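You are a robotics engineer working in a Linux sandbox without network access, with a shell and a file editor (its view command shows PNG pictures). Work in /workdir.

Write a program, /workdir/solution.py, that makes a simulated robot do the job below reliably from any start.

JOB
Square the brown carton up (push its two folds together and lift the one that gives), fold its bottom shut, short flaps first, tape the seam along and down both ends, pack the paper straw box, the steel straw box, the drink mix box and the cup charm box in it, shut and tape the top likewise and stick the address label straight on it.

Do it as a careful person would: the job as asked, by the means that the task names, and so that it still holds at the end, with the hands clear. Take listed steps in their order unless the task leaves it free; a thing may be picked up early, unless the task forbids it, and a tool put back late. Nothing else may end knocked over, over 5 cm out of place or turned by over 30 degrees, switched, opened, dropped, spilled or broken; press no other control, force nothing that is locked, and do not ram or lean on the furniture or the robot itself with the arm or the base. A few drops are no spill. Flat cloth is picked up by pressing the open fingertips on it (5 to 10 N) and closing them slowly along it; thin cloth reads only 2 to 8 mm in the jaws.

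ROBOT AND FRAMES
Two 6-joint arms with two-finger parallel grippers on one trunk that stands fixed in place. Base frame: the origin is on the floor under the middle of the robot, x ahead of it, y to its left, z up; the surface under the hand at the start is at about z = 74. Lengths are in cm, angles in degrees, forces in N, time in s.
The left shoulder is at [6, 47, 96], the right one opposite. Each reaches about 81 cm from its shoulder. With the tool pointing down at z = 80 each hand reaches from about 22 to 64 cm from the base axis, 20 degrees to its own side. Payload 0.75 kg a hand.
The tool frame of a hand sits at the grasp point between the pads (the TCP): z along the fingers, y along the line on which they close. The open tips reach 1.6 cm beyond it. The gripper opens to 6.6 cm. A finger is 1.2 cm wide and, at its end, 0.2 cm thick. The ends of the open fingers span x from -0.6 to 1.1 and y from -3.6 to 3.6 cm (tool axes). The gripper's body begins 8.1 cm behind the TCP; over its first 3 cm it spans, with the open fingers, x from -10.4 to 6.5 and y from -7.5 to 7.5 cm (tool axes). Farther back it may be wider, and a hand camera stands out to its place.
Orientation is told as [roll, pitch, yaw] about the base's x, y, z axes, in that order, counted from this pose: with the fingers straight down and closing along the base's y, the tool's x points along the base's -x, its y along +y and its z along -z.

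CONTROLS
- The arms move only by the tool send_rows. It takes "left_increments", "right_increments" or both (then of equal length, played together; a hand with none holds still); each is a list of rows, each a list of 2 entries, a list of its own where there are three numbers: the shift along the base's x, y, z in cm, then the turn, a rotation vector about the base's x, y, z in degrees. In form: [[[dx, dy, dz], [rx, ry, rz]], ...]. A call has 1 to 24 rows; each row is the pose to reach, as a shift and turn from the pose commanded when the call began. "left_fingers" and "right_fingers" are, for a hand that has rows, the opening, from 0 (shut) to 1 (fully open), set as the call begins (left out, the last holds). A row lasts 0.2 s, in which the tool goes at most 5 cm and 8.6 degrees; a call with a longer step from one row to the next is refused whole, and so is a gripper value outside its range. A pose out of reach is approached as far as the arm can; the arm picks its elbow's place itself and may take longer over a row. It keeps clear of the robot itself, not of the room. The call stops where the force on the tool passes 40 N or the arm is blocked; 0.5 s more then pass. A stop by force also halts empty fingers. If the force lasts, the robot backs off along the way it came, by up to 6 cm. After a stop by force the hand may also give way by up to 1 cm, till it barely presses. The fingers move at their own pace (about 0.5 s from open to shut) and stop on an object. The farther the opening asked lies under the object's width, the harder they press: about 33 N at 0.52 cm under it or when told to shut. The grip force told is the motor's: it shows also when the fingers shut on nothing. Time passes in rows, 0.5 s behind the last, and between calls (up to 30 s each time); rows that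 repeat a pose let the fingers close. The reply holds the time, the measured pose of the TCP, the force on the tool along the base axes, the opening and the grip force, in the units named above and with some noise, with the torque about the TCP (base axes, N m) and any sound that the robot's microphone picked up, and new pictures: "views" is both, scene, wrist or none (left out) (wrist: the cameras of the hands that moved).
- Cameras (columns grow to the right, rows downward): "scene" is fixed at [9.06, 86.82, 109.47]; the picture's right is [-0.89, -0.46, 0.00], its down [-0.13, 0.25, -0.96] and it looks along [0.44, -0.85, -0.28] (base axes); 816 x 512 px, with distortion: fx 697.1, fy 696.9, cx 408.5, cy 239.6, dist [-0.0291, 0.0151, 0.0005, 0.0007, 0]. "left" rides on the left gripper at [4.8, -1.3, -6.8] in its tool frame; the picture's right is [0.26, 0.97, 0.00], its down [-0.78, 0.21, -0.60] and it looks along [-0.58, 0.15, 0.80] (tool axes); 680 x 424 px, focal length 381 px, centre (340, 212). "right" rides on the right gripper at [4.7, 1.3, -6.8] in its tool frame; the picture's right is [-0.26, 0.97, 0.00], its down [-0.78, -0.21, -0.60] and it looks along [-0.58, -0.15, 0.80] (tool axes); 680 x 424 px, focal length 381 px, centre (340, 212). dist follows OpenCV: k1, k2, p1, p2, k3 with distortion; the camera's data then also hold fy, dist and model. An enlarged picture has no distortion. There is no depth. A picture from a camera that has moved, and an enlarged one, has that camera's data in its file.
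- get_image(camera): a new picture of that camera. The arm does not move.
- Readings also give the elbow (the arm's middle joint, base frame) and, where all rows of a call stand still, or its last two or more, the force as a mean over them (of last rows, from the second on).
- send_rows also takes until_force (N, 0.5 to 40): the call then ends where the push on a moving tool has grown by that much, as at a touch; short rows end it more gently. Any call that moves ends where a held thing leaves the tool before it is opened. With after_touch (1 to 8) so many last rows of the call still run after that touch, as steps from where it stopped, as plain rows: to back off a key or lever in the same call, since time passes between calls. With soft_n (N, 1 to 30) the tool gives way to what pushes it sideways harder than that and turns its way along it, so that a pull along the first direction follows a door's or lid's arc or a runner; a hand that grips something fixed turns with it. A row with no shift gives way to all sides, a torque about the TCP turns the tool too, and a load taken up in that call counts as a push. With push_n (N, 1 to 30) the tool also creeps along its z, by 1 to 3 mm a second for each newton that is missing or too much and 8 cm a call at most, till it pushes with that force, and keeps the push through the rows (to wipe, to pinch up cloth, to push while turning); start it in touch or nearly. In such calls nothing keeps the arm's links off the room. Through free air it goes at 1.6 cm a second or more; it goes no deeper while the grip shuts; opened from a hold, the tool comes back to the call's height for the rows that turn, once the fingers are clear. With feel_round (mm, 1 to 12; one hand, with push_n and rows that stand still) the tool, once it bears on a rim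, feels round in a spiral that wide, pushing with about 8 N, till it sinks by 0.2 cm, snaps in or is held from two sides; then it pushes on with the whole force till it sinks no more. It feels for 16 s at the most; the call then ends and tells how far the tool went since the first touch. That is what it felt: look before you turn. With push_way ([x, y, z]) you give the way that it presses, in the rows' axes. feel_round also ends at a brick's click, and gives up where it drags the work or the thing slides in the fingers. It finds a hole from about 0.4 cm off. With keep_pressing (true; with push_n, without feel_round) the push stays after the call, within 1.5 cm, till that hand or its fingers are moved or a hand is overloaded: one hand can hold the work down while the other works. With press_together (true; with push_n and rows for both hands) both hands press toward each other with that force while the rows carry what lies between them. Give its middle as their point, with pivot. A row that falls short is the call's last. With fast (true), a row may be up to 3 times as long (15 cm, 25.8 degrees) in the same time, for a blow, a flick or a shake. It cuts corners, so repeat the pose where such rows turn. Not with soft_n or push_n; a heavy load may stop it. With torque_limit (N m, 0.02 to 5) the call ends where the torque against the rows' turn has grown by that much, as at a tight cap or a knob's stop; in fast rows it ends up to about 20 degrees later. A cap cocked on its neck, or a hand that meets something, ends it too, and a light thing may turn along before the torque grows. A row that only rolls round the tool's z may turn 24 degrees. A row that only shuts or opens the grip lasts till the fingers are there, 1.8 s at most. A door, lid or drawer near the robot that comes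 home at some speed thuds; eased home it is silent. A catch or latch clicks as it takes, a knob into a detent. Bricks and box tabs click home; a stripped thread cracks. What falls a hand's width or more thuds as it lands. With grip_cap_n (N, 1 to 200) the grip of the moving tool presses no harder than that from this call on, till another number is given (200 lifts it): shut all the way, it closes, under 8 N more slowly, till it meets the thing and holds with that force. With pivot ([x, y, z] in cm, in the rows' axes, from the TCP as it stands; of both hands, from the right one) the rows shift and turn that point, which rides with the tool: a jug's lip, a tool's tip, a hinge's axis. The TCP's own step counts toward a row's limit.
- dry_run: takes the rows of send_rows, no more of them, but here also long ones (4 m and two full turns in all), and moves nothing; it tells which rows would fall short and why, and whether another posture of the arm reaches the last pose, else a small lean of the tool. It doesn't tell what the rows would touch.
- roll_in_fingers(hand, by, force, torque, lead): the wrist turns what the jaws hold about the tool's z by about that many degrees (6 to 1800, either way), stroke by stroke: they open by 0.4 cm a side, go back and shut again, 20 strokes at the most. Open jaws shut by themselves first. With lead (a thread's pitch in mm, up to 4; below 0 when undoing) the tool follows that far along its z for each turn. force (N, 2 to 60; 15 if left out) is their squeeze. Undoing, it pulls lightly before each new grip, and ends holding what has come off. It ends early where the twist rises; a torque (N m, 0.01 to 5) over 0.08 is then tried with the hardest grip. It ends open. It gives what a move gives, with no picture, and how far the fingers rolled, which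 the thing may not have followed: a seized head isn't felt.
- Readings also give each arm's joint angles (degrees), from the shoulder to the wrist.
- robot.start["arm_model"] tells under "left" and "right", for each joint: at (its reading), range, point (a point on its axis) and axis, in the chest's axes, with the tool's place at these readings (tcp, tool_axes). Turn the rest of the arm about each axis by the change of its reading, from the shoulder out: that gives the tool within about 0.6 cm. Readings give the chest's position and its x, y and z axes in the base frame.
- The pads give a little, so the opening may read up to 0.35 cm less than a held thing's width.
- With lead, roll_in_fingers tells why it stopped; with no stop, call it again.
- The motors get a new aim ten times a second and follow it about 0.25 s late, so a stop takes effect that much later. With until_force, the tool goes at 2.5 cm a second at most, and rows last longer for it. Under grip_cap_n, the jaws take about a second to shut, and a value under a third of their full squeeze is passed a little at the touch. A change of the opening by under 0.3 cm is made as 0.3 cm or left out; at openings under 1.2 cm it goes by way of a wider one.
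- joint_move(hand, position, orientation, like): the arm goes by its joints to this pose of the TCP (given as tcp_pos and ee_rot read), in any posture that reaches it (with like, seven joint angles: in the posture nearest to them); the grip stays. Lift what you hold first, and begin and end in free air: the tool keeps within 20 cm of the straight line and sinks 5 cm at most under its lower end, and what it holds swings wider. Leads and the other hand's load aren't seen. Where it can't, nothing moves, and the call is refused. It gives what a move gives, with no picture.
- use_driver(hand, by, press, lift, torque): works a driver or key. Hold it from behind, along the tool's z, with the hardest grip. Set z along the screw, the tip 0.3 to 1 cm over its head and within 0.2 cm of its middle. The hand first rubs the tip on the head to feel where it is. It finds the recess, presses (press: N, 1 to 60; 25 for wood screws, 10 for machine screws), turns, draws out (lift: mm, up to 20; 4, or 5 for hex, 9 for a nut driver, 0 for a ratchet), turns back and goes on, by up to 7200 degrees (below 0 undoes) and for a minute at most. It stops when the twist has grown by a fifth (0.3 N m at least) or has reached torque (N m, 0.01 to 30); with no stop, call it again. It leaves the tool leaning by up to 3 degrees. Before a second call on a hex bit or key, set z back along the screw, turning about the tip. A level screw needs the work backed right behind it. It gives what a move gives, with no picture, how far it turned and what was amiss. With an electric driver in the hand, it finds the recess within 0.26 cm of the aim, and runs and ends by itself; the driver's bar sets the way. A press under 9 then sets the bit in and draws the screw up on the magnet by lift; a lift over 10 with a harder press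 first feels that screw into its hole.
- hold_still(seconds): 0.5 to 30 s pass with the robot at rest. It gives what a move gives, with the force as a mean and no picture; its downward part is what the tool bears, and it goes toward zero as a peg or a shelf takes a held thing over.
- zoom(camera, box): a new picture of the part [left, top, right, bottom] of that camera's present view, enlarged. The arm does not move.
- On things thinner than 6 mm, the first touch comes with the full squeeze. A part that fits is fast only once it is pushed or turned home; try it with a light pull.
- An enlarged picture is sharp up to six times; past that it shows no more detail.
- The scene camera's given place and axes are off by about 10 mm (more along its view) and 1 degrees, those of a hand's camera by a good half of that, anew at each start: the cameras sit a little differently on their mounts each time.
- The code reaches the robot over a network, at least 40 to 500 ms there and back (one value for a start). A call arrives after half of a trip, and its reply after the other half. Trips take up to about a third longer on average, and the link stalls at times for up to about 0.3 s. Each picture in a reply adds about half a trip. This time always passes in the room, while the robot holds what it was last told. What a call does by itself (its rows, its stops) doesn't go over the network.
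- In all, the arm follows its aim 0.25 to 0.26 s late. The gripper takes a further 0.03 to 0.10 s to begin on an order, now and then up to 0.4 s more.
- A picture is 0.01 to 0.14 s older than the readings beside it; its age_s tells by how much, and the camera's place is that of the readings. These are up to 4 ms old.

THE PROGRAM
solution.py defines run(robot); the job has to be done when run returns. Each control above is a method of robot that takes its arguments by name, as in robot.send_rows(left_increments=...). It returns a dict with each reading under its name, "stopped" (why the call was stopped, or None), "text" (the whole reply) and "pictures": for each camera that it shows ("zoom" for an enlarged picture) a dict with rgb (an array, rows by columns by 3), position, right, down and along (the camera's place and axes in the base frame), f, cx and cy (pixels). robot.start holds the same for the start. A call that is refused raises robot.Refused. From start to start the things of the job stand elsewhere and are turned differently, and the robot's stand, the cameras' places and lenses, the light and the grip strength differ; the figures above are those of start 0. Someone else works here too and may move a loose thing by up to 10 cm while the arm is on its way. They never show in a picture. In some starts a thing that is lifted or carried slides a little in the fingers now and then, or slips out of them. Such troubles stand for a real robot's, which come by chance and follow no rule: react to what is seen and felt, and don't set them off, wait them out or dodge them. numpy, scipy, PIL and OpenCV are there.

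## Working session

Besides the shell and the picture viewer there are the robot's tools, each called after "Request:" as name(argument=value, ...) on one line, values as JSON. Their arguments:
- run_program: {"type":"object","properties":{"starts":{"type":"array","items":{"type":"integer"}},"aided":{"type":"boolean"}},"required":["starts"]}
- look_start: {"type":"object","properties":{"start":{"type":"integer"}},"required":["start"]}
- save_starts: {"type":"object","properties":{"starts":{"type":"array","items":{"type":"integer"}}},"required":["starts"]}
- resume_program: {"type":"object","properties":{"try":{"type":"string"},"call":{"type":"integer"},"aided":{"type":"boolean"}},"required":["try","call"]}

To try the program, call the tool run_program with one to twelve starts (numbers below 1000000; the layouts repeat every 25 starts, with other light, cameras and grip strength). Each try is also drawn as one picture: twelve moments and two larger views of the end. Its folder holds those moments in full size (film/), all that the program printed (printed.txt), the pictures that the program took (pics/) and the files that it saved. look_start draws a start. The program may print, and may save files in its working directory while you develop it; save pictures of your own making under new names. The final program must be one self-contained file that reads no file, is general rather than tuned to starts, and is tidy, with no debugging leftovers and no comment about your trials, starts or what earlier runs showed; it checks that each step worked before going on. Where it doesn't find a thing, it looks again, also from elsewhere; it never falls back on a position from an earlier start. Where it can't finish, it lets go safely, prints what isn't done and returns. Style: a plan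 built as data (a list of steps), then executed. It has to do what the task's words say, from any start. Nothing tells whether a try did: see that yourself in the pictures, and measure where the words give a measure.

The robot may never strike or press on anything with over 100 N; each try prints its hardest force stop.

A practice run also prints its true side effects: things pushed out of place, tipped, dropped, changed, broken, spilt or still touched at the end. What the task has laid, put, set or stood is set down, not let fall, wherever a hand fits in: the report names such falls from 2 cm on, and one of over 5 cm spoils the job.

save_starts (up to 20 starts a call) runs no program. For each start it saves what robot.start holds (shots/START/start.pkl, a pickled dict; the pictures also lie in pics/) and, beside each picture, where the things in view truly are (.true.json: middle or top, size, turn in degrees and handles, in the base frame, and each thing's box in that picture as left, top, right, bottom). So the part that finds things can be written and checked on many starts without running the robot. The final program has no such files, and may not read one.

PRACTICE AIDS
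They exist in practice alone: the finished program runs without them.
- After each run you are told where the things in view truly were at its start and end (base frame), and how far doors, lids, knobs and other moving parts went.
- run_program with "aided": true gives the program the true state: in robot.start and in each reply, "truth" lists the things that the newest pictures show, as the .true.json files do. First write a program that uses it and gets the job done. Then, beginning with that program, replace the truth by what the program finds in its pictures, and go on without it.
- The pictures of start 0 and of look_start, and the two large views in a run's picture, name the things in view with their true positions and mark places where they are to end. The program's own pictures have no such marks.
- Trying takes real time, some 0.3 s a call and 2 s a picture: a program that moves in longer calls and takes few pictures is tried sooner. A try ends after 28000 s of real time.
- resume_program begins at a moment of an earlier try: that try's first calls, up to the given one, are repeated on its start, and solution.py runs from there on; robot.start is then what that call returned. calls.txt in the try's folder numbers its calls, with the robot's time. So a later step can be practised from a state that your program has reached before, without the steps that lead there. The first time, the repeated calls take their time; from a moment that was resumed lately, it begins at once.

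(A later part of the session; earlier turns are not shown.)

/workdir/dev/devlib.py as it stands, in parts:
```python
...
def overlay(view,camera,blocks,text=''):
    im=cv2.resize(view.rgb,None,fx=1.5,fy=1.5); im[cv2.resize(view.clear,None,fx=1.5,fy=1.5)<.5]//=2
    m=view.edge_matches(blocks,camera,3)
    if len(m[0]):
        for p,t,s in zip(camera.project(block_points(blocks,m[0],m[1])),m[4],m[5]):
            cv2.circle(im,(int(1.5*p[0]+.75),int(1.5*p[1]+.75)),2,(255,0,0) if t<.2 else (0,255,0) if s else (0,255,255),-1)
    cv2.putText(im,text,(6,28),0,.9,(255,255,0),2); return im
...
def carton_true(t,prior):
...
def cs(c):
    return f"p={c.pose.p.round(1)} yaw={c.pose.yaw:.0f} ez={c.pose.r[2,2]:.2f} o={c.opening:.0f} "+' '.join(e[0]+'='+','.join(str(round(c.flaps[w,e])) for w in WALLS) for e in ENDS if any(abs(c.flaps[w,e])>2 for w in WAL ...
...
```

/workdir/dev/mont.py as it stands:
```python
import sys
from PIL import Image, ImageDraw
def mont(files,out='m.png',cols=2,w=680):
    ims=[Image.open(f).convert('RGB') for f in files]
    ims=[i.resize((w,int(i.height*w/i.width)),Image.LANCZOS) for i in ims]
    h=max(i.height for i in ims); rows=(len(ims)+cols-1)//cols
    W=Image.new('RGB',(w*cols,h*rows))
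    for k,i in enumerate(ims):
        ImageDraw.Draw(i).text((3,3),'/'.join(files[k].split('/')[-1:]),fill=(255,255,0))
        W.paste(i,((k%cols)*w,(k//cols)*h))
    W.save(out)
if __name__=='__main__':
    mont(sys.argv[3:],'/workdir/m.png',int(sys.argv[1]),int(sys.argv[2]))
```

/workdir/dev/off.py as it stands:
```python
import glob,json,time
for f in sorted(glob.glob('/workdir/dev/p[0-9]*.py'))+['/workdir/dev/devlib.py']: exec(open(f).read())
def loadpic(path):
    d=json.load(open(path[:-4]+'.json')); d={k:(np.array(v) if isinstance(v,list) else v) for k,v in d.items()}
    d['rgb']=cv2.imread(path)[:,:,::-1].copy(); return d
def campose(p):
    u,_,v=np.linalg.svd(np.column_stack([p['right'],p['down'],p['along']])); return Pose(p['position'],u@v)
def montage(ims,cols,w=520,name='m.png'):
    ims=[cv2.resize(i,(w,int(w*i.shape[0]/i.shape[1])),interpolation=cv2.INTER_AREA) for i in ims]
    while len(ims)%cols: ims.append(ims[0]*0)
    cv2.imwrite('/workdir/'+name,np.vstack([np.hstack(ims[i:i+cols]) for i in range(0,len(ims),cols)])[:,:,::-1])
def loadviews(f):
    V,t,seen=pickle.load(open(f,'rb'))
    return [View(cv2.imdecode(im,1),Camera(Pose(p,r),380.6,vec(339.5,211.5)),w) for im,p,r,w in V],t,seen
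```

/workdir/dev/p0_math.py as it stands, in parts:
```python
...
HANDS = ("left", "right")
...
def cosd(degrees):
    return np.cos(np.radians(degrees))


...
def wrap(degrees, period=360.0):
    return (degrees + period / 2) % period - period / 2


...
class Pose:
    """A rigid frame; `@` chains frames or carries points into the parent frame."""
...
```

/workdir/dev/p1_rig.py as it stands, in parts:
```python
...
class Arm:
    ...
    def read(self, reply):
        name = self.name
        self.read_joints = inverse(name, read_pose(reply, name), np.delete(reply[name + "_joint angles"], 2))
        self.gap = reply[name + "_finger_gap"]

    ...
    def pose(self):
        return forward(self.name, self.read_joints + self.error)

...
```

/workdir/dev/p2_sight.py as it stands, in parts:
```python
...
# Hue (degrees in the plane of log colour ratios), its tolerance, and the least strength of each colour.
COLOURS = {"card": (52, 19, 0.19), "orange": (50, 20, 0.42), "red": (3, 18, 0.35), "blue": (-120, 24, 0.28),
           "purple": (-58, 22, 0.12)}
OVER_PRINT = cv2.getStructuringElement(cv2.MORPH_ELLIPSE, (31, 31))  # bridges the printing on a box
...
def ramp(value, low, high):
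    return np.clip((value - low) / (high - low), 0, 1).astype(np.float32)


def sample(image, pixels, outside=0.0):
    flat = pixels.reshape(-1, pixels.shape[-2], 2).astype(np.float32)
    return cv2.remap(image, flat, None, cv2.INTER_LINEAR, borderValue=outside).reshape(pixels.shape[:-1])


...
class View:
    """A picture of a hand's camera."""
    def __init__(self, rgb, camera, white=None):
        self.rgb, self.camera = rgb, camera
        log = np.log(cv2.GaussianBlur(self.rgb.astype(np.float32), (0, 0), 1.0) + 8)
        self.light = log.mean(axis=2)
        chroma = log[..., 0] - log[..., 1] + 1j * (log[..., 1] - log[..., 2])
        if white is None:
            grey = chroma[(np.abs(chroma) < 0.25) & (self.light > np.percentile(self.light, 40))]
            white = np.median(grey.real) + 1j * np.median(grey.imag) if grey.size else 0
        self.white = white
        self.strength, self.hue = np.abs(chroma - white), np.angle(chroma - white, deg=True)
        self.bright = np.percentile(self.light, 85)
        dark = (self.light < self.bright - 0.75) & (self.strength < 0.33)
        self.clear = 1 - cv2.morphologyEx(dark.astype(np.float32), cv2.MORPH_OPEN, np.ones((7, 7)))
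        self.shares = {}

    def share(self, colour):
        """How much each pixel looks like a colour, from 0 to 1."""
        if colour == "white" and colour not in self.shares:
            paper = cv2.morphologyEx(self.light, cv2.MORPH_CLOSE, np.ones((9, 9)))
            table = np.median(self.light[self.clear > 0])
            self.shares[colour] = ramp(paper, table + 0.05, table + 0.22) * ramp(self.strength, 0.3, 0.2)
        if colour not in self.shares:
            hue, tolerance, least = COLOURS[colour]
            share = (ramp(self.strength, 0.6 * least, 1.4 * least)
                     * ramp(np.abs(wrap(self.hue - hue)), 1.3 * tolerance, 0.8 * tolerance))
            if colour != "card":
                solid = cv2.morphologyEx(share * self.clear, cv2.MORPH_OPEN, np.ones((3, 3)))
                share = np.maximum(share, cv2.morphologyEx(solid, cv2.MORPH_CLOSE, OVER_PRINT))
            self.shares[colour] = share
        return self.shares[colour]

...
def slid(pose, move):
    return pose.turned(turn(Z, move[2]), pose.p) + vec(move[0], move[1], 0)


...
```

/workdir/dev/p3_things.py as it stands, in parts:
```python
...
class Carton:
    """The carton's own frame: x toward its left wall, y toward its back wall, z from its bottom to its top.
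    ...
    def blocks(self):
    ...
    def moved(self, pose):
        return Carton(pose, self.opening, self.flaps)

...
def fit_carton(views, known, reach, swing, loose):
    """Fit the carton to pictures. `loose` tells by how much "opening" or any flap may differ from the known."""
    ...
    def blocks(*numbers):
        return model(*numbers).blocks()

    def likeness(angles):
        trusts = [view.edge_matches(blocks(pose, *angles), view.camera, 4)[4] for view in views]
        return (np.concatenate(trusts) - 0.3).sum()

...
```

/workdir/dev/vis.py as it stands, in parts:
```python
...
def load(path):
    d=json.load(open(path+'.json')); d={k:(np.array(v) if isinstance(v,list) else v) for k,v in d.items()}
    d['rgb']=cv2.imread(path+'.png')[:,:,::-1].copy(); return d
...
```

View /workdir/runs/065_start6/film.png

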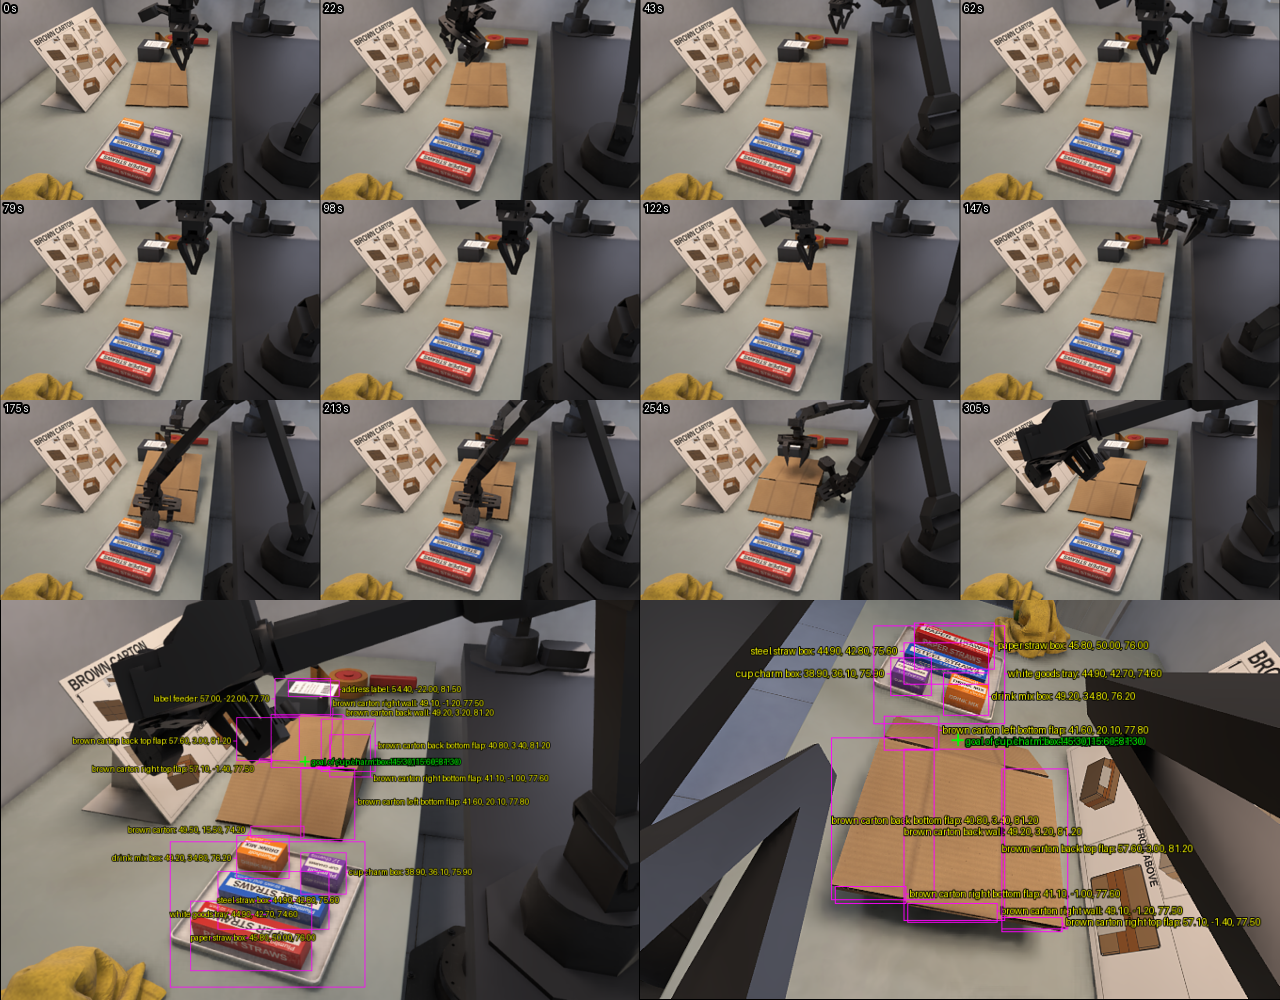

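```bash
cd /workdir && sed -n '104,122p' runs/065_start6/calls.txt | cut -c1-260; ls runs/065_start6/film; python3 dev/mont.py 2 640 runs/065_start6/film/*0[89]*.png runs/065_start6/v0108_03*.jpg 2>&1 | tail -1; cat dev/sim.py dev/s1.py
```

```text
104 229.6 s get_image
105 236.0 s send_rows
106 238.0 s send_rows
107 238.1 s get_image
108 238.3 s get_image
109 240.2 s send_rows
110 241.8 s send_rows
111 242.8 s send_rows
112 243.8 s send_rows
113 245.6 s send_rows
114 250.7 s send_rows
115 254.3 s send_rows
116 258.1 s send_rows
117 261.1 s send_rows
118 266.1 s send_rows
119 266.2 s get_image
120 269.6 s send_rows
121 269.7 s get_image
122 274.9 s send_rows
00_0s.png
01_22s.png
02_43s.png
03_62s.png
04_79s.png
05_98s.png
06_122s.png
07_147s.png
08_175s.png
09_213s.png
10_254s.png
11_305s.png
# kinematic dry run of the steps on all layouts: reach, joint margins, clashes with the fixed things
import sys,json,pickle
exec(open('/workdir/dev/clash.py').read())
np.set_printoptions(precision=1, suppress=True, linewidth=200)
def layout(s):
    t={}
    for f in glob.glob(f'/workdir/shots/{s}/**/*.true.json',recursive=True):
        d=json.load(open(f)); d=d if isinstance(d,list) else d.get('things',d)
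        for o in d: t[o['name']]=o
    return t
class Fake:
    def __init__(s,start): s.start=start
def dbg(*a,**k): pass
def ck(*a): pass
ROWS=[]; HOOK={}
def play(s,paths,gaps=None,**o):
    for h,g in (gaps or {}).items(): s.arms[h].gap=max(g,HOOK.get('gap',.3))
    for row in zip(*paths.values()):
        for h,g in zip(paths,row):
            a=s.arms[h]; old=a.joints; a.sent=a.command_for(g); a.read_joints=a.joints.copy(); a.jump=np.abs(a.joints-old).max()
        ROWS.append((HOOK['step'],J.carton,{h:(a.goal,a.joints,a.gap,getattr(a,'jump',0),h in paths) for h,a in s.arms.items()},HOOK.get('look'),getattr(J,'hold',None)))
def flip(s,arm,joints):
    goal=s.lifted(arm,forward(arm.name,joints),5); arm.joints=inverse(arm.name,goal,joints); arm.read_joints=arm.joints.copy(); arm.goal=goal; HOOK['flips'].append(HOOK['step']+':'+arm.name[0])
Rig.play=play; Rig.flip_wrist=flip; Rig.settle=lambda s,*a,**k:None; Eyes.shoot=lambda s,h:None
def find_carton(s,loose=None,hands=HANDS):
    for h in hands: s.eyes.look(h,s.carton.pose.p,-SIDE[h]*55,52,48)
    s.set_carton(s.carton)
Bench.find_carton=find_carton; Bench.carton_is_there=lambda s,*h:True
def dry(s,plan,only=None,lim=.8,patch=None):
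    global J
    t=layout(s); f=glob.glob(f'/workdir/shots/{s}/start.pkl')[0]; J=j=Job(Fake(pickle.load(open(f,'rb')))); ROWS.clear(); HOOK.update(flips=[],step='park')
    c=t['brown carton']; F=level([*c['centre'][:2],TABLE],c['yaw']+90); j.set_carton(flat_carton(F@Pose((0,-7,0))))
    l=t['address label']; j.label=level(l['centre'],l['yaw']+90); j.gun=j.gun_home=level((*(j.label.p[:2]+(-9,-17)),76.9),0)
    j.goods={k:level(t[k]['centre'],t[k]['yaw']) for k in GOODS}
    fixed=[Box('feeder',j.label,[-3.35,-5.9,-7.5],[8.65,5.9,0]),Box('label',j.label,[-5.7,-3.8,-.1],[5.7,3.8,0]),Box('trunk',Pose(),[-10,-40,60],[12.5,40,90.5]),Box('card',Pose(),[70,-25,74],[80,25,100])]
    goods=[Box(k.split()[0],p,-GOODS[k][0]/2,GOODS[k][0]/2) for k,p in j.goods.items()]; gun=gun_boxes(j.gun)
    j.rig.travel(**PARK)
    if patch: patch(j)
    for n in plan:
        n=n if isinstance(n,tuple) else (n,); HOOK['step']='_'.join(n).replace(' ','')
        try: getattr(j,n[0])(*n[1:])
        except Trouble as e: print(s,n,'TROUBLE',e)
    worst={}
    for k,(step,carton,arms,look,hold) in enumerate(ROWS):
        if only and not re.search(only,step): continue
        def note(key,v): worst[step,key]=min(v,worst.get((step,key),99))
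        B={}
        for h,(g,q,gap,jump,moved) in arms.items():
            if moved:
                m=joint_margin(q); sp=60.6-span(h,g)
                if m<4: note(h[0]+'.joint%d'%(1+np.argmin(np.minimum(q-JOINT_LOW,JOINT_HIGH-q))),m)
                if sp<1: note(h[0]+'.reach',sp)
                if jump>25: note(h[0]+'.jump',-jump)
            if k%3==0:
                B[h]=hand_boxes(h,g,gap)
                if h=='right' and hold is not None: B[h]+=gun_boxes(g@hold.inv())
        if k%3: continue
        for A,Bs in ((B['left'],fixed+goods+B['right']),(B['right'],fixed+(gun if hold is None else [])),([b for b in B['left']+B['right'] if 'tip' not in b.name and 'finger' not in b.name],TABLEBOX)):
            for a in A:
                for b in Bs:
                    if np.linalg.norm(a.P.p-b.P.p)-np.linalg.norm(a.h)-np.linalg.norm(b.h)<lim and not ('upper' in a.name and b.name=='trunk'):
                        d=dist(a,b)
                        if d<lim: note(a.name+'/'+b.name,d)
    out={}
    for (step,key),v in worst.items(): out.setdefault(step,[]).append((v,f'{key}:{v:.1f}'))
    print(s,'rows',len(ROWS),'flips',HOOK['flips'],*[f"\n    {k}: {' '.join(x[1] for x in sorted(v)[:6])}" for k,v in out.items()])
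exec(open('/workdir/dev/sim.py').read())
import io,contextlib
for s in map(int,sys.argv[2:]):
    b=io.StringIO()
    with contextlib.redirect_stdout(b): dry(s,['align','open_carton','square_carton','stand_carton',('fold_short_flaps','bottom'),('fold_long_flaps','bottom')],sys.argv[1])
    print(''.join(l for l in b.getvalue().splitlines(True) if not l.startswith('span')),end='')
```

```bash
cd /workdir && python3 dev/mont.py 2 700 runs/065_start6/film/10_254s.png runs/065_start6/v0108_032_glance.jpg runs/065_start6/v0108_033_glance.jpg runs/065_start6/v0121_034_carton.jpg
```

```text
(no output)
```

View /workdir/m.png

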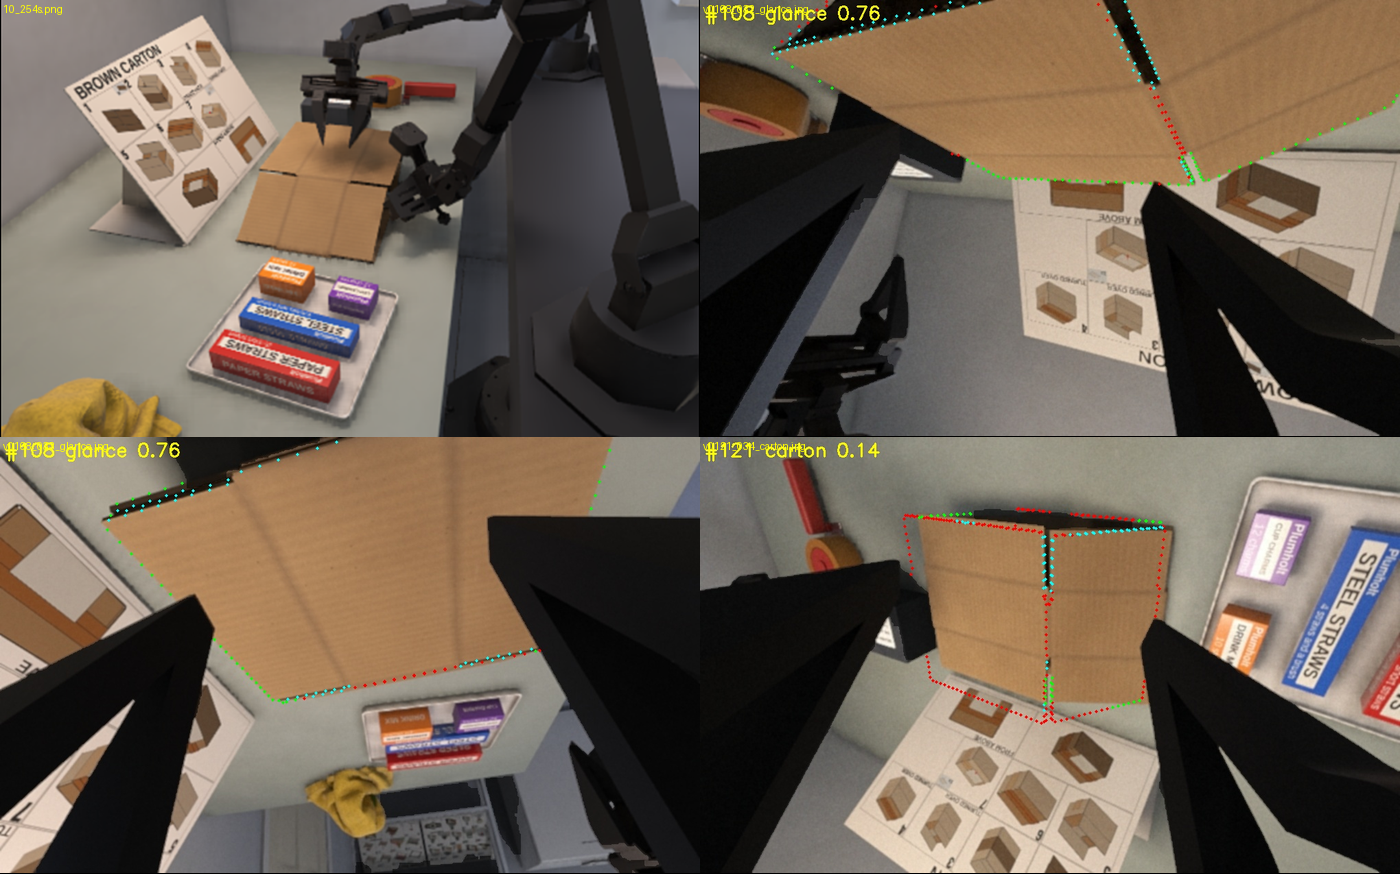

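```bash
cd /workdir && python3 dev/mont.py 2 760 runs/065_start9/v0142_06[01]*.jpg runs/065_start9/v0104_03[34]*.jpg  runs/065_start9/v0117*.jpg runs/065_start9/v0150_076*.jpg
```

```text
(no output)
```

View /workdir/m.png

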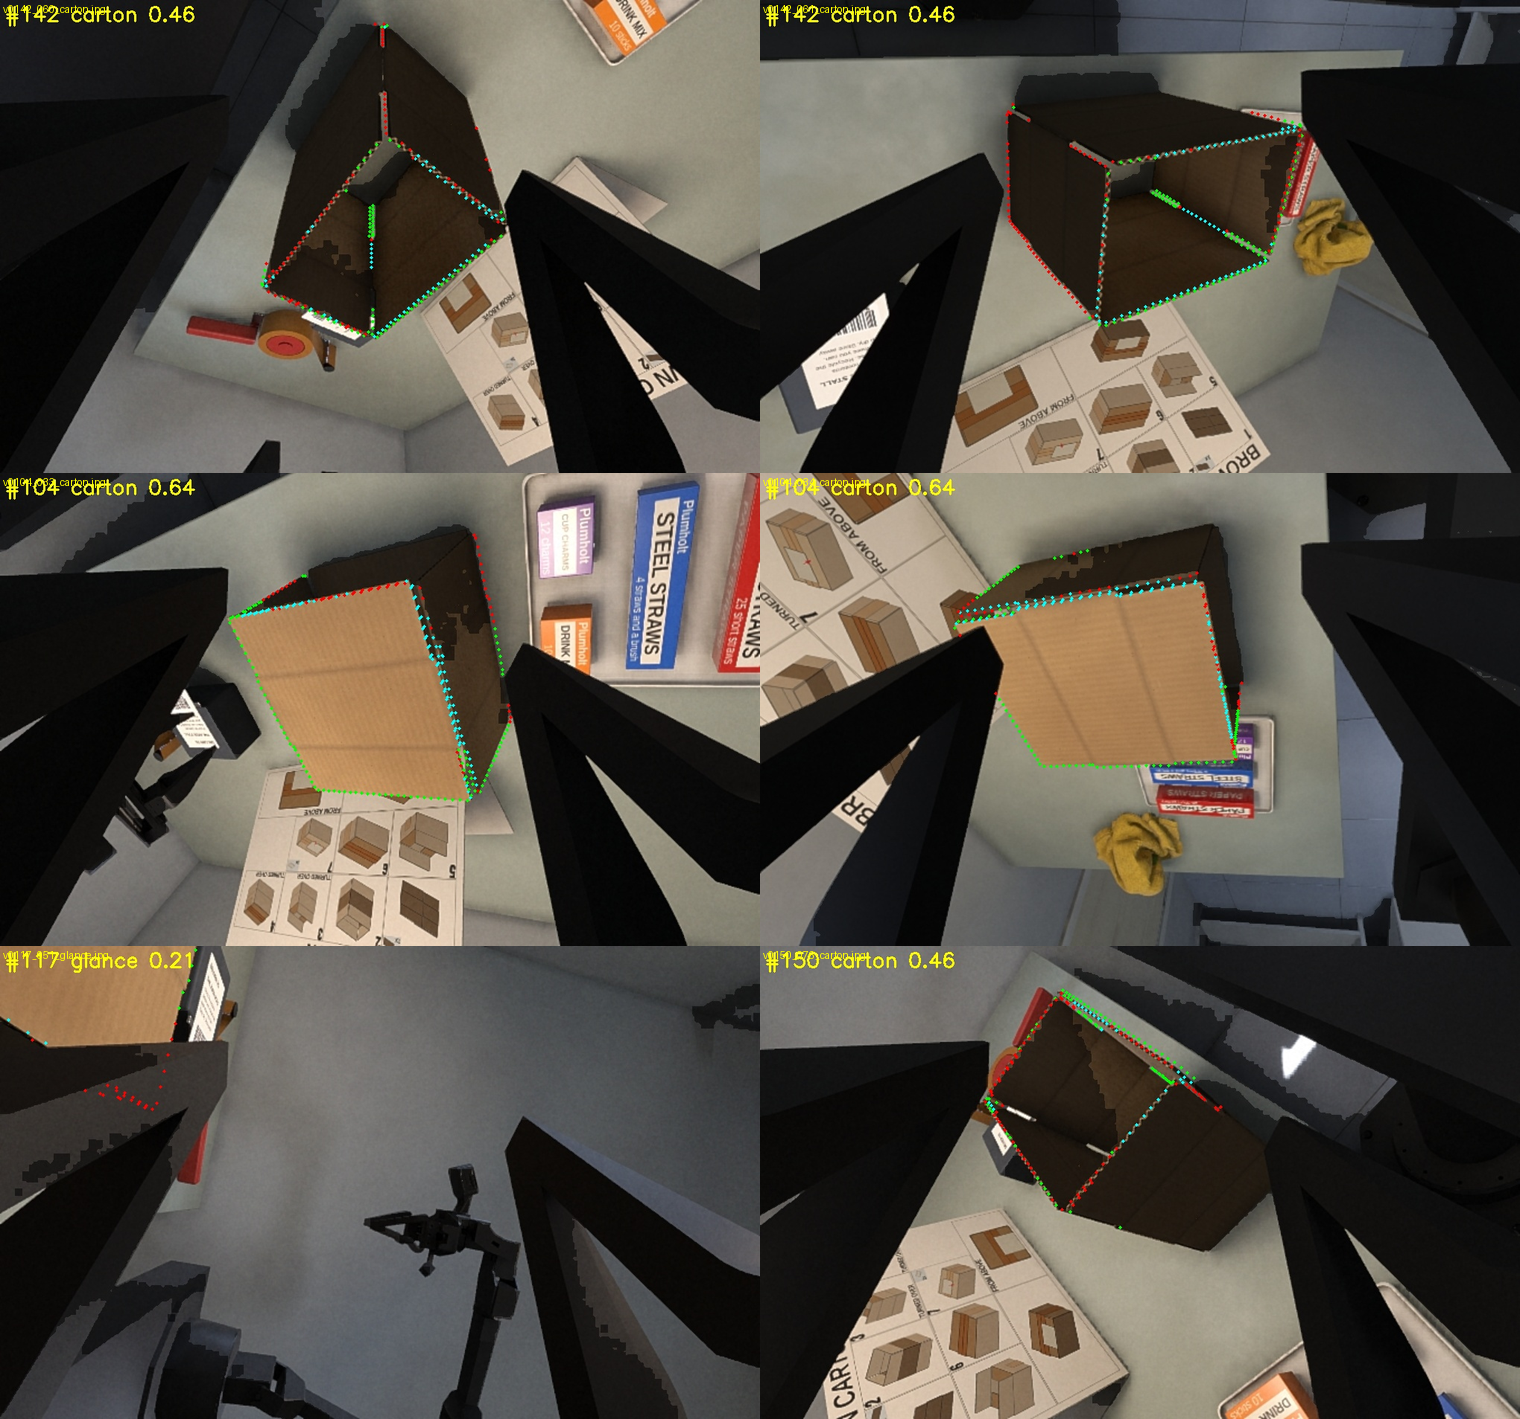

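```bash
cd /workdir && cat > dev/g5.py <<'E'
exec(open('/workdir/dev/off.py').read())
V,t,seen=loadviews('runs/065_start9/v0142_carton.pkl')
s=680/760
for v,pts in zip(V,[[(330,130),(430,120),(330,240),(430,250),(100,200),(600,300),(300,100),(560,60),(100,50)],[(1050-760,180),(1130-760,120),(1150-760,260),(1220-760,200),(880-760,250),(1400-760,150),(1080-760,85),(900-760,100),(900-760,20)]]):
    print('white',v.white,'bright',v.bright)
    for x,y in pts:
        x,y=int(x*s),int(y*s); p=v.rgb[y-4:y+5,x-4:x+5].reshape(-1,3).astype(float); print((x,y),p.mean(0).round(1),p.std(0).round(1),'str %.2f hue %.0f light %.2f'%(v.strength[y,x],v.hue[y,x],v.light[y,x]-v.bright))
montage([np.clip(255*(v.rgb/255)**.55,0,255).astype(np.uint8) for v in V]+[np.dstack([(255*np.clip(v.strength/.5,0,1)).astype(np.uint8)]*3) for v in V],2,680)
E
python3 dev/g5.py
```

```text
white (0.03441143+0.11590338j) bright 5.0137563
(295, 116) [57.6 47.9 35.6] [2.1 1.8 1.9] str 0.17 hue 47 light -1.02
(384, 107) [60.2 47.  31.9] [3.2 2.8 2.7] str 0.26 hue 49 light -1.03
(295, 214) [65.2 47.8 31.1] [2.8 2.5 2.8] str 0.34 hue 49 light -1.03
(384, 223) [47.4 32.3 17. ] [2.  1.9 1.7] str 0.46 hue 53 light -1.38
(89, 178) [31.3 29.9 29. ] [1.7 2.2 1.9] str 0.06 hue -88 light -1.37
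(536, 268) [144.5 131.  117. ] [83.4 77.6 71.2] str 0.06 hue -15 light 0.26
(268, 89) [62.4 66.1 64.4] [3.  3.1 3.2] str 0.12 hue -136 light -0.74
(501, 53) [163.5 158.9 140.4] [2.8 2.3 2.7] str 0.02 hue 159 light 0.07
(89, 44) [45.4 45.5 49.8] [1.9 1.8 2. ] str 0.19 hue -100 light -1.03
white (0.013246536+0.094613075j) bright 5.0019774
(259, 161) [62.5 50.8 35.7] [1.7 1.5 1.8] str 0.27 hue 49 light -0.96
(331, 107) [53.3 44.1 31.8] [1.3 1.4 1.4] str 0.23 hue 48 light -1.09
(348, 232) [44.6 30.6 15.9] [2.5 2.2 1.8] str 0.49 hue 53 light -1.45
(411, 178) [59.8 43.6 27.6] [3.5 2.8 2.3] str 0.38 hue 47 light -1.08
(107, 223) [30.6 29.9 29.2] [1.3 1.2 1.3] str 0.08 hue -89 light -1.36
(572, 134) [24.7 23.7 23.5] [1.1 1.3 1.1] str 0.09 hue -71 light -1.51
(286, 76) [51.8 54.5 53. ] [2.5 2.4 2.2] str 0.09 hue -130 light -0.89
(125, 89) [142.9 142.3 130.3] [1.4 1.5 1.3] str 0.01 hue -123 light -0.02
(125, 17) [44.  47.1 50.1] [1.9 1.8 1.9] str 0.17 hue -111 light -0.98
```

View /workdir/m.png

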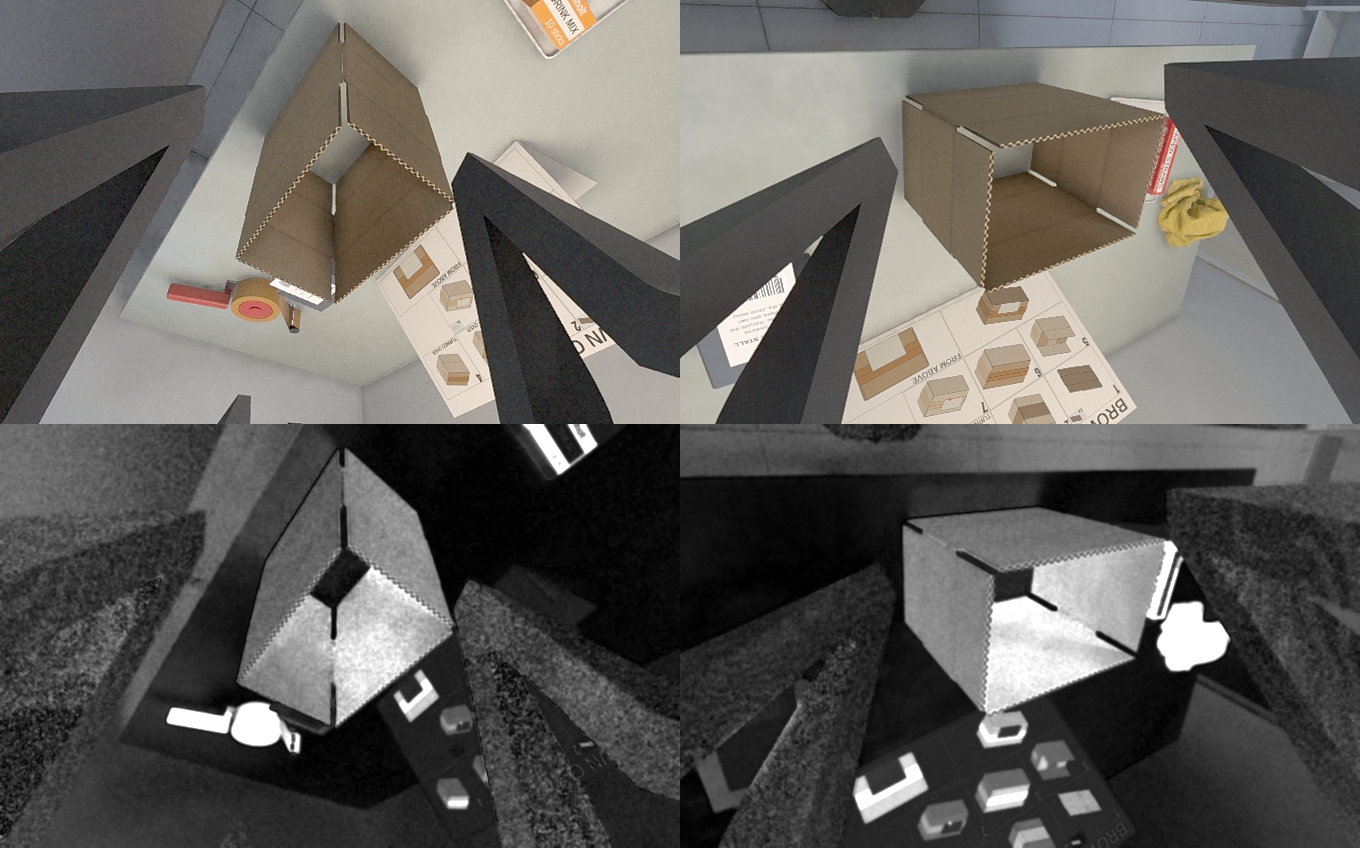

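```bash
cd /workdir && cat > dev/g5.py <<'E'
exec(open('/workdir/dev/off.py').read())
import os
rows=[]
for d in sorted(glob.glob('shots/*'),key=lambda d:int(d.split('/')[1])):
    st_=pickle.load(open(d+'/start.pkl','rb')); out=[]
    for h in HANDS:
        v=View(st_['pictures'][h]['rgb'],None); w=v.strength*cosd(v.hue-50)
        m=np.zeros(w.shape,np.uint8)
        polys=[[(5,100),(180,100),(5,380)],[(480,190),(670,330),(670,420),(520,420)]]
        if h=='right': polys=[[(679-x,y) for x,y in p] for p in polys]
        for p in polys: cv2.fillPoly(m,[np.array(p)],1)
        m=(m>0)&(v.light<v.bright-.6)
        wb=cv2.GaussianBlur(w,(0,0),1.5)
        out.append(f"{h[0]} white {v.white.real:5.2f} {v.white.imag:5.2f} finger warm {np.percentile(wb[m],[5,50,95,99]).round(2)} light {np.percentile(v.light[m]-v.bright,[50,95]).round(1)}")
    print(d,*out)
E
python3 dev/g5.py | head -50
```

```text
shots/0 l white -0.01  0.11 finger warm [-0.15 -0.09  0.03  0.16] light [-1.4 -1.1] r white  0.02  0.09 finger warm [-0.15 -0.07  0.06  0.1 ] light [-1.3 -1.1]
shots/1 l white  0.02  0.10 finger warm [-0.18 -0.03  0.03  0.47] light [-1.7 -1.4] r white -0.02  0.06 finger warm [-0.22 -0.11  0.01  0.11] light [-1.5 -1.3]
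shots/2 l white  0.03  0.09 finger warm [-0.17 -0.03  0.07  0.5 ] light [-1.7 -1.4] r white  0.03  0.09 finger warm [-0.17 -0.04  0.05  0.46] light [-1.6 -1.2]
shots/3 l white -0.04  0.02 finger warm [-0.13 -0.05  0.02  0.05] light [-1.6 -1.3] r white -0.03  0.01 finger warm [-0.13 -0.08  0.01  0.03] light [-1.6 -1.3]
shots/4 l white -0.00  0.12 finger warm [-0.22 -0.04  0.05  0.12] light [-1.8 -1.5] r white  0.04  0.14 finger warm [-0.24 -0.08  0.02  0.03] light [-1.7 -1.4]
shots/5 l white -0.01  0.07 finger warm [-0.12 -0.02  0.02  0.17] light [-1.6 -1.3] r white -0.02  0.02 finger warm [-0.09 -0.05 -0.01  0.01] light [-1.4 -1.1]
shots/6 l white  0.02  0.10 finger warm [-0.14 -0.02  0.07  0.4 ] light [-1.7 -1.3] r white  0.02  0.06 finger warm [-0.11 -0.09 -0.03  0.02] light [-1.5 -1.1]
shots/7 l white -0.02  0.00 finger warm [-0.14 -0.11 -0.02  0.13] light [-1.4 -1.2] r white  0.03  0.07 finger warm [-0.16 -0.09  0.02  0.03] light [-1.5 -1. ]
shots/8 l white -0.00  0.09 finger warm [-0.18 -0.03  0.04  0.48] light [-1.6 -1.3] r white  0.03  0.09 finger warm [-0.19 -0.11 -0.01  0.39] light [-1.5 -1.3]
shots/9 l white  0.03  0.12 finger warm [-0.16 -0.05  0.06  0.41] light [-1.8 -1.3] r white  0.02  0.11 finger warm [-0.15 -0.08  0.01  0.55] light [-1.8 -1.4]
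shots/10 l white -0.00  0.06 finger warm [-0.11 -0.03  0.02  0.38] light [-1.6 -1.3] r white  0.02  0.08 finger warm [-0.12 -0.07  0.05  0.61] light [-1.6 -1.3]
shots/11 l white  0.04  0.05 finger warm [-0.1   0.    0.06  0.22] light [-1.7 -1.4] r white  0.00  0.05 finger warm [-0.14 -0.03  0.    0.02] light [-1.5 -1.4]
shots/12 l white  0.00  0.06 finger warm [-0.18 -0.05  0.02  0.63] light [-1.6 -1.4] r white  0.02  0.07 finger warm [-0.14 -0.04  0.05  0.07] light [-1.6 -1.3]
shots/13 l white -0.03  0.04 finger warm [-0.1  -0.03  0.06  0.51] light [-1.5 -1.2] r white -0.05  0.03 finger warm [-0.1  -0.05  0.13  0.67] light [-1.3 -0.9]
shots/14 l white -0.05  0.06 finger warm [-0.14 -0.01  0.05  0.73] light [-1.6 -1.2] r white -0.00  0.09 finger warm [-0.16 -0.03  0.01  0.03] light [-1.6 -1.4]
shots/15 l white -0.00  0.07 finger warm [-0.2  -0.05  0.01  0.06] light [-1.7 -1.5] r white  0.04  0.07 finger warm [-0.16 -0.03  0.02  0.04] light [-1.7 -1.5]
shots/16 l white  0.07  0.14 finger warm [-0.23 -0.01  0.05  0.5 ] light [-1.7 -0.6] r white  0.05  0.12 finger warm [-0.24 -0.06  0.02  0.5 ] light [-1.7 -1.3]
shots/17 l white -0.01  0.04 finger warm [-0.12 -0.04  0.04  0.37] light [-1.7 -1.3] r white -0.03  0.03 finger warm [-0.13 -0.05 -0.01 -0.  ] light [-1.6 -1.3]
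shots/18 l white  0.07  0.15 finger warm [-0.18 -0.05  0.06  0.52] light [-1.5 -1.1] r white  0.03  0.11 finger warm [-0.23 -0.11  0.01  0.03] light [-1.3 -1.1]
shots/19 l white  0.05  0.12 finger warm [-0.2  -0.01  0.03  0.42] light [-1.8 -1.5] r white  0.02  0.10 finger warm [-0.22 -0.1   0.5   0.73] light [-1.7 -0.9]
shots/20 l white  0.07  0.10 finger warm [-0.17 -0.03  0.07  0.42] light [-1.7 -0.6] r white  0.06  0.10 finger warm [-0.15 -0.04  0.08  0.1 ] light [-1.7 -1.5]
shots/21 l white -0.00  0.06 finger warm [-0.13  0.01  0.06  0.45] light [-1.7 -1.4] r white -0.01  0.05 finger warm [-0.14 -0.06  0.01  0.03] light [-1.5 -1.3]
shots/22 l white  0.01  0.07 finger warm [-0.16 -0.06 -0.    0.  ] light [-1.5 -1.2] r white  0.03  0.06 finger warm [-0.23 -0.07  0.01  0.04] light [-1.6 -1.3]
shots/23 l white -0.01  0.01 finger warm [-0.14 -0.07  0.06  0.08] light [-1.3 -1.2] r white -0.01  0.02 finger warm [-0.17 -0.12 -0.01  0.01] light [-1.4 -1.1]
shots/24 l white  0.06  0.11 finger warm [-0.16 -0.    0.06  0.42] light [-1.7 -1.4] r white  0.03  0.10 finger warm [-0.14 -0.05  0.05  0.08] light [-1.6 -1.3]
shots/25 l white  0.04  0.08 finger warm [-0.12  0.01  0.06  0.23] light [-1.7 -1.4] r white  0.02  0.10 finger warm [-0.14 -0.04  0.02  0.67] light [-1.6 -1.3]
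shots/26 l white -0.00  0.03 finger warm [-0.17  0.01  0.36  0.83] light [-1.8 -1.1] r white -0.06  0.03 finger warm [-0.18 -0.02  0.19  0.66] light [-1.7 -1.2]
```

```bash
cd /workdir && python3 - <<'E'
import re
def sub(f,a,b,n=1):
    s=open(f).read(); assert s.count(a)>=1,(f,a); open(f,'w').write(s.replace(a,b) if n==0 else s.replace(a,b,n))
f='dev/p2_sight.py'
sub(f,'''COLOURS = {"card": (52, 19, 0.19), "orange": (50, 20, 0.42), "red": (3, 18, 0.35), "blue": (-120, 24, 0.28),
           "purple": (-58, 22, 0.12)}''','''COLOURS = {"card": (52, 19, 0.19), "orange": (50, 20, 0.42), "red": (3, 18, 0.35), "blue": (-120, 24, 0.28),
           "purple": (-58, 22, 0.12)}''')
sub(f,'''        self.white = white
        self.strength, self.hue = np.abs(chroma - white), np.angle(chroma - white, deg=True)
        self.bright = np.percentile(self.light, 85)
        dark = (self.light < self.bright - 0.75) & (self.strength < 0.33)
        self.clear = 1 - cv2.morphologyEx(dark.astype(np.float32), cv2.MORPH_OPEN, np.ones((7, 7)))
        self.shares = {}
''','''        self.white, self.chroma = white, chroma - white
        shade = np.percentile(self.light, 85) - self.light
        paled = ramp(shade, 0.4, 0.9)  # card in the shade shows less colour and more grain
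        card = likeness(self.chroma + paled * (1.7 * ndimage.gaussian_filter(self.chroma, 1.3) - self.chroma), "card")
        dark = (shade > 0.75) & (np.abs(self.chroma) < 0.33) & (card < 0.5)
        self.clear = 1 - cv2.morphologyEx(dark.astype(np.float32), cv2.MORPH_OPEN, np.ones((7, 7)))
        self.shares = {"card": card}
''')
sub(f,'''* ramp(self.strength, 0.3, 0.2)''','''* ramp(np.abs(self.chroma), 0.3, 0.2)''')
sub(f,'''            hue, tolerance, least = COLOURS[colour]
            share = (ramp(self.strength, 0.6 * least, 1.4 * least)
                     * ramp(np.abs(wrap(self.hue - hue)), 1.3 * tolerance, 0.8 * tolerance))
            if colour != "card":
                solid = cv2.morphologyEx(share * self.clear, cv2.MORPH_OPEN, np.ones((3, 3)))
                share = np.maximum(share, cv2.morphologyEx(solid, cv2.MORPH_CLOSE, OVER_PRINT))
            self.shares[colour] = share
''','''            share = likeness(self.chroma, colour)
            solid = cv2.morphologyEx(share * self.clear, cv2.MORPH_OPEN, np.ones((3, 3)))
            self.shares[colour] = np.maximum(share, cv2.morphologyEx(solid, cv2.MORPH_CLOSE, OVER_PRINT))
''')
sub(f,'''def sample(image''','''def likeness(chroma, colour):
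    hue, tolerance, least = COLOURS[colour]
    return (ramp(np.abs(chroma), 0.6 * least, 1.4 * least)
            * ramp(np.abs(wrap(np.angle(chroma, deg=True) - hue)), 1.3 * tolerance, 0.8 * tolerance))


def sample(image''')
sub('dev/p3_things.py','likeness','agreement',0)
E
cat > dev/g6.py <<'E'
exec(open('/workdir/dev/off.py').read())
# refit saved carton views from the truth (+ perturbation)
import sys
ims=[]
for f in sys.argv[1:]:
    V,t,seen=loadviews(f)
    c0=t['brown carton']; best=None
    for R in (np.column_stack([Y,Z,X]),np.column_stack([Y,X,-Z]),np.column_stack([Y,-X,Z])):
        c=carton_true(seen,Carton(Pose(c0['centre'],R)))
        if best is None or c.err<best.err: best=c
    c=best; t0=time.time()
    fit,s=fit_carton(V[:2],c.moved(slid(c.pose,(1,-1,3))),3,8,{'opening':8})
    print(f,cs(c),'| sup %.2f'%s,(fit.pose.p-c.pose.p).round(1),'%.1f o%.1f'%(wrap(fit.pose.yaw-c.pose.yaw),fit.opening-c.opening),'%.1fs'%(time.time()-t0))
    ims+=[overlay(v,v.camera,fit.blocks(),'%.2f'%s) for v in V[:2]]
montage(ims,2,700)
E
python3 dev/g6.py runs/065_start9/v0142_carton.pkl runs/065_start9/v0104_carton.pkl runs/065_start6/v0121_carton.pkl
```

```text
runs/065_start9/v0142_carton.pkl p=[37.3 -6.  85.9] yaw=91 ez=-1.00 o=84  | sup 0.75 [-0.7  0.1 -0. ] -0.0 o-1.0 0.5s
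runs/065_start9/v0104_carton.pkl p=[47.6  2.3 81.3] yaw=88 ez=-0.00 o=86  | sup 0.85 [-0.5  0.1 -0. ] -0.4 o-0.0 0.5s
runs/065_start6/v0121_carton.pkl p=[49.3  9.4 77.7] yaw=89 ez=0.00 o=28  | sup 0.89 [0.1 0.3 0. ] 0.3 o0.1 0.5s
```

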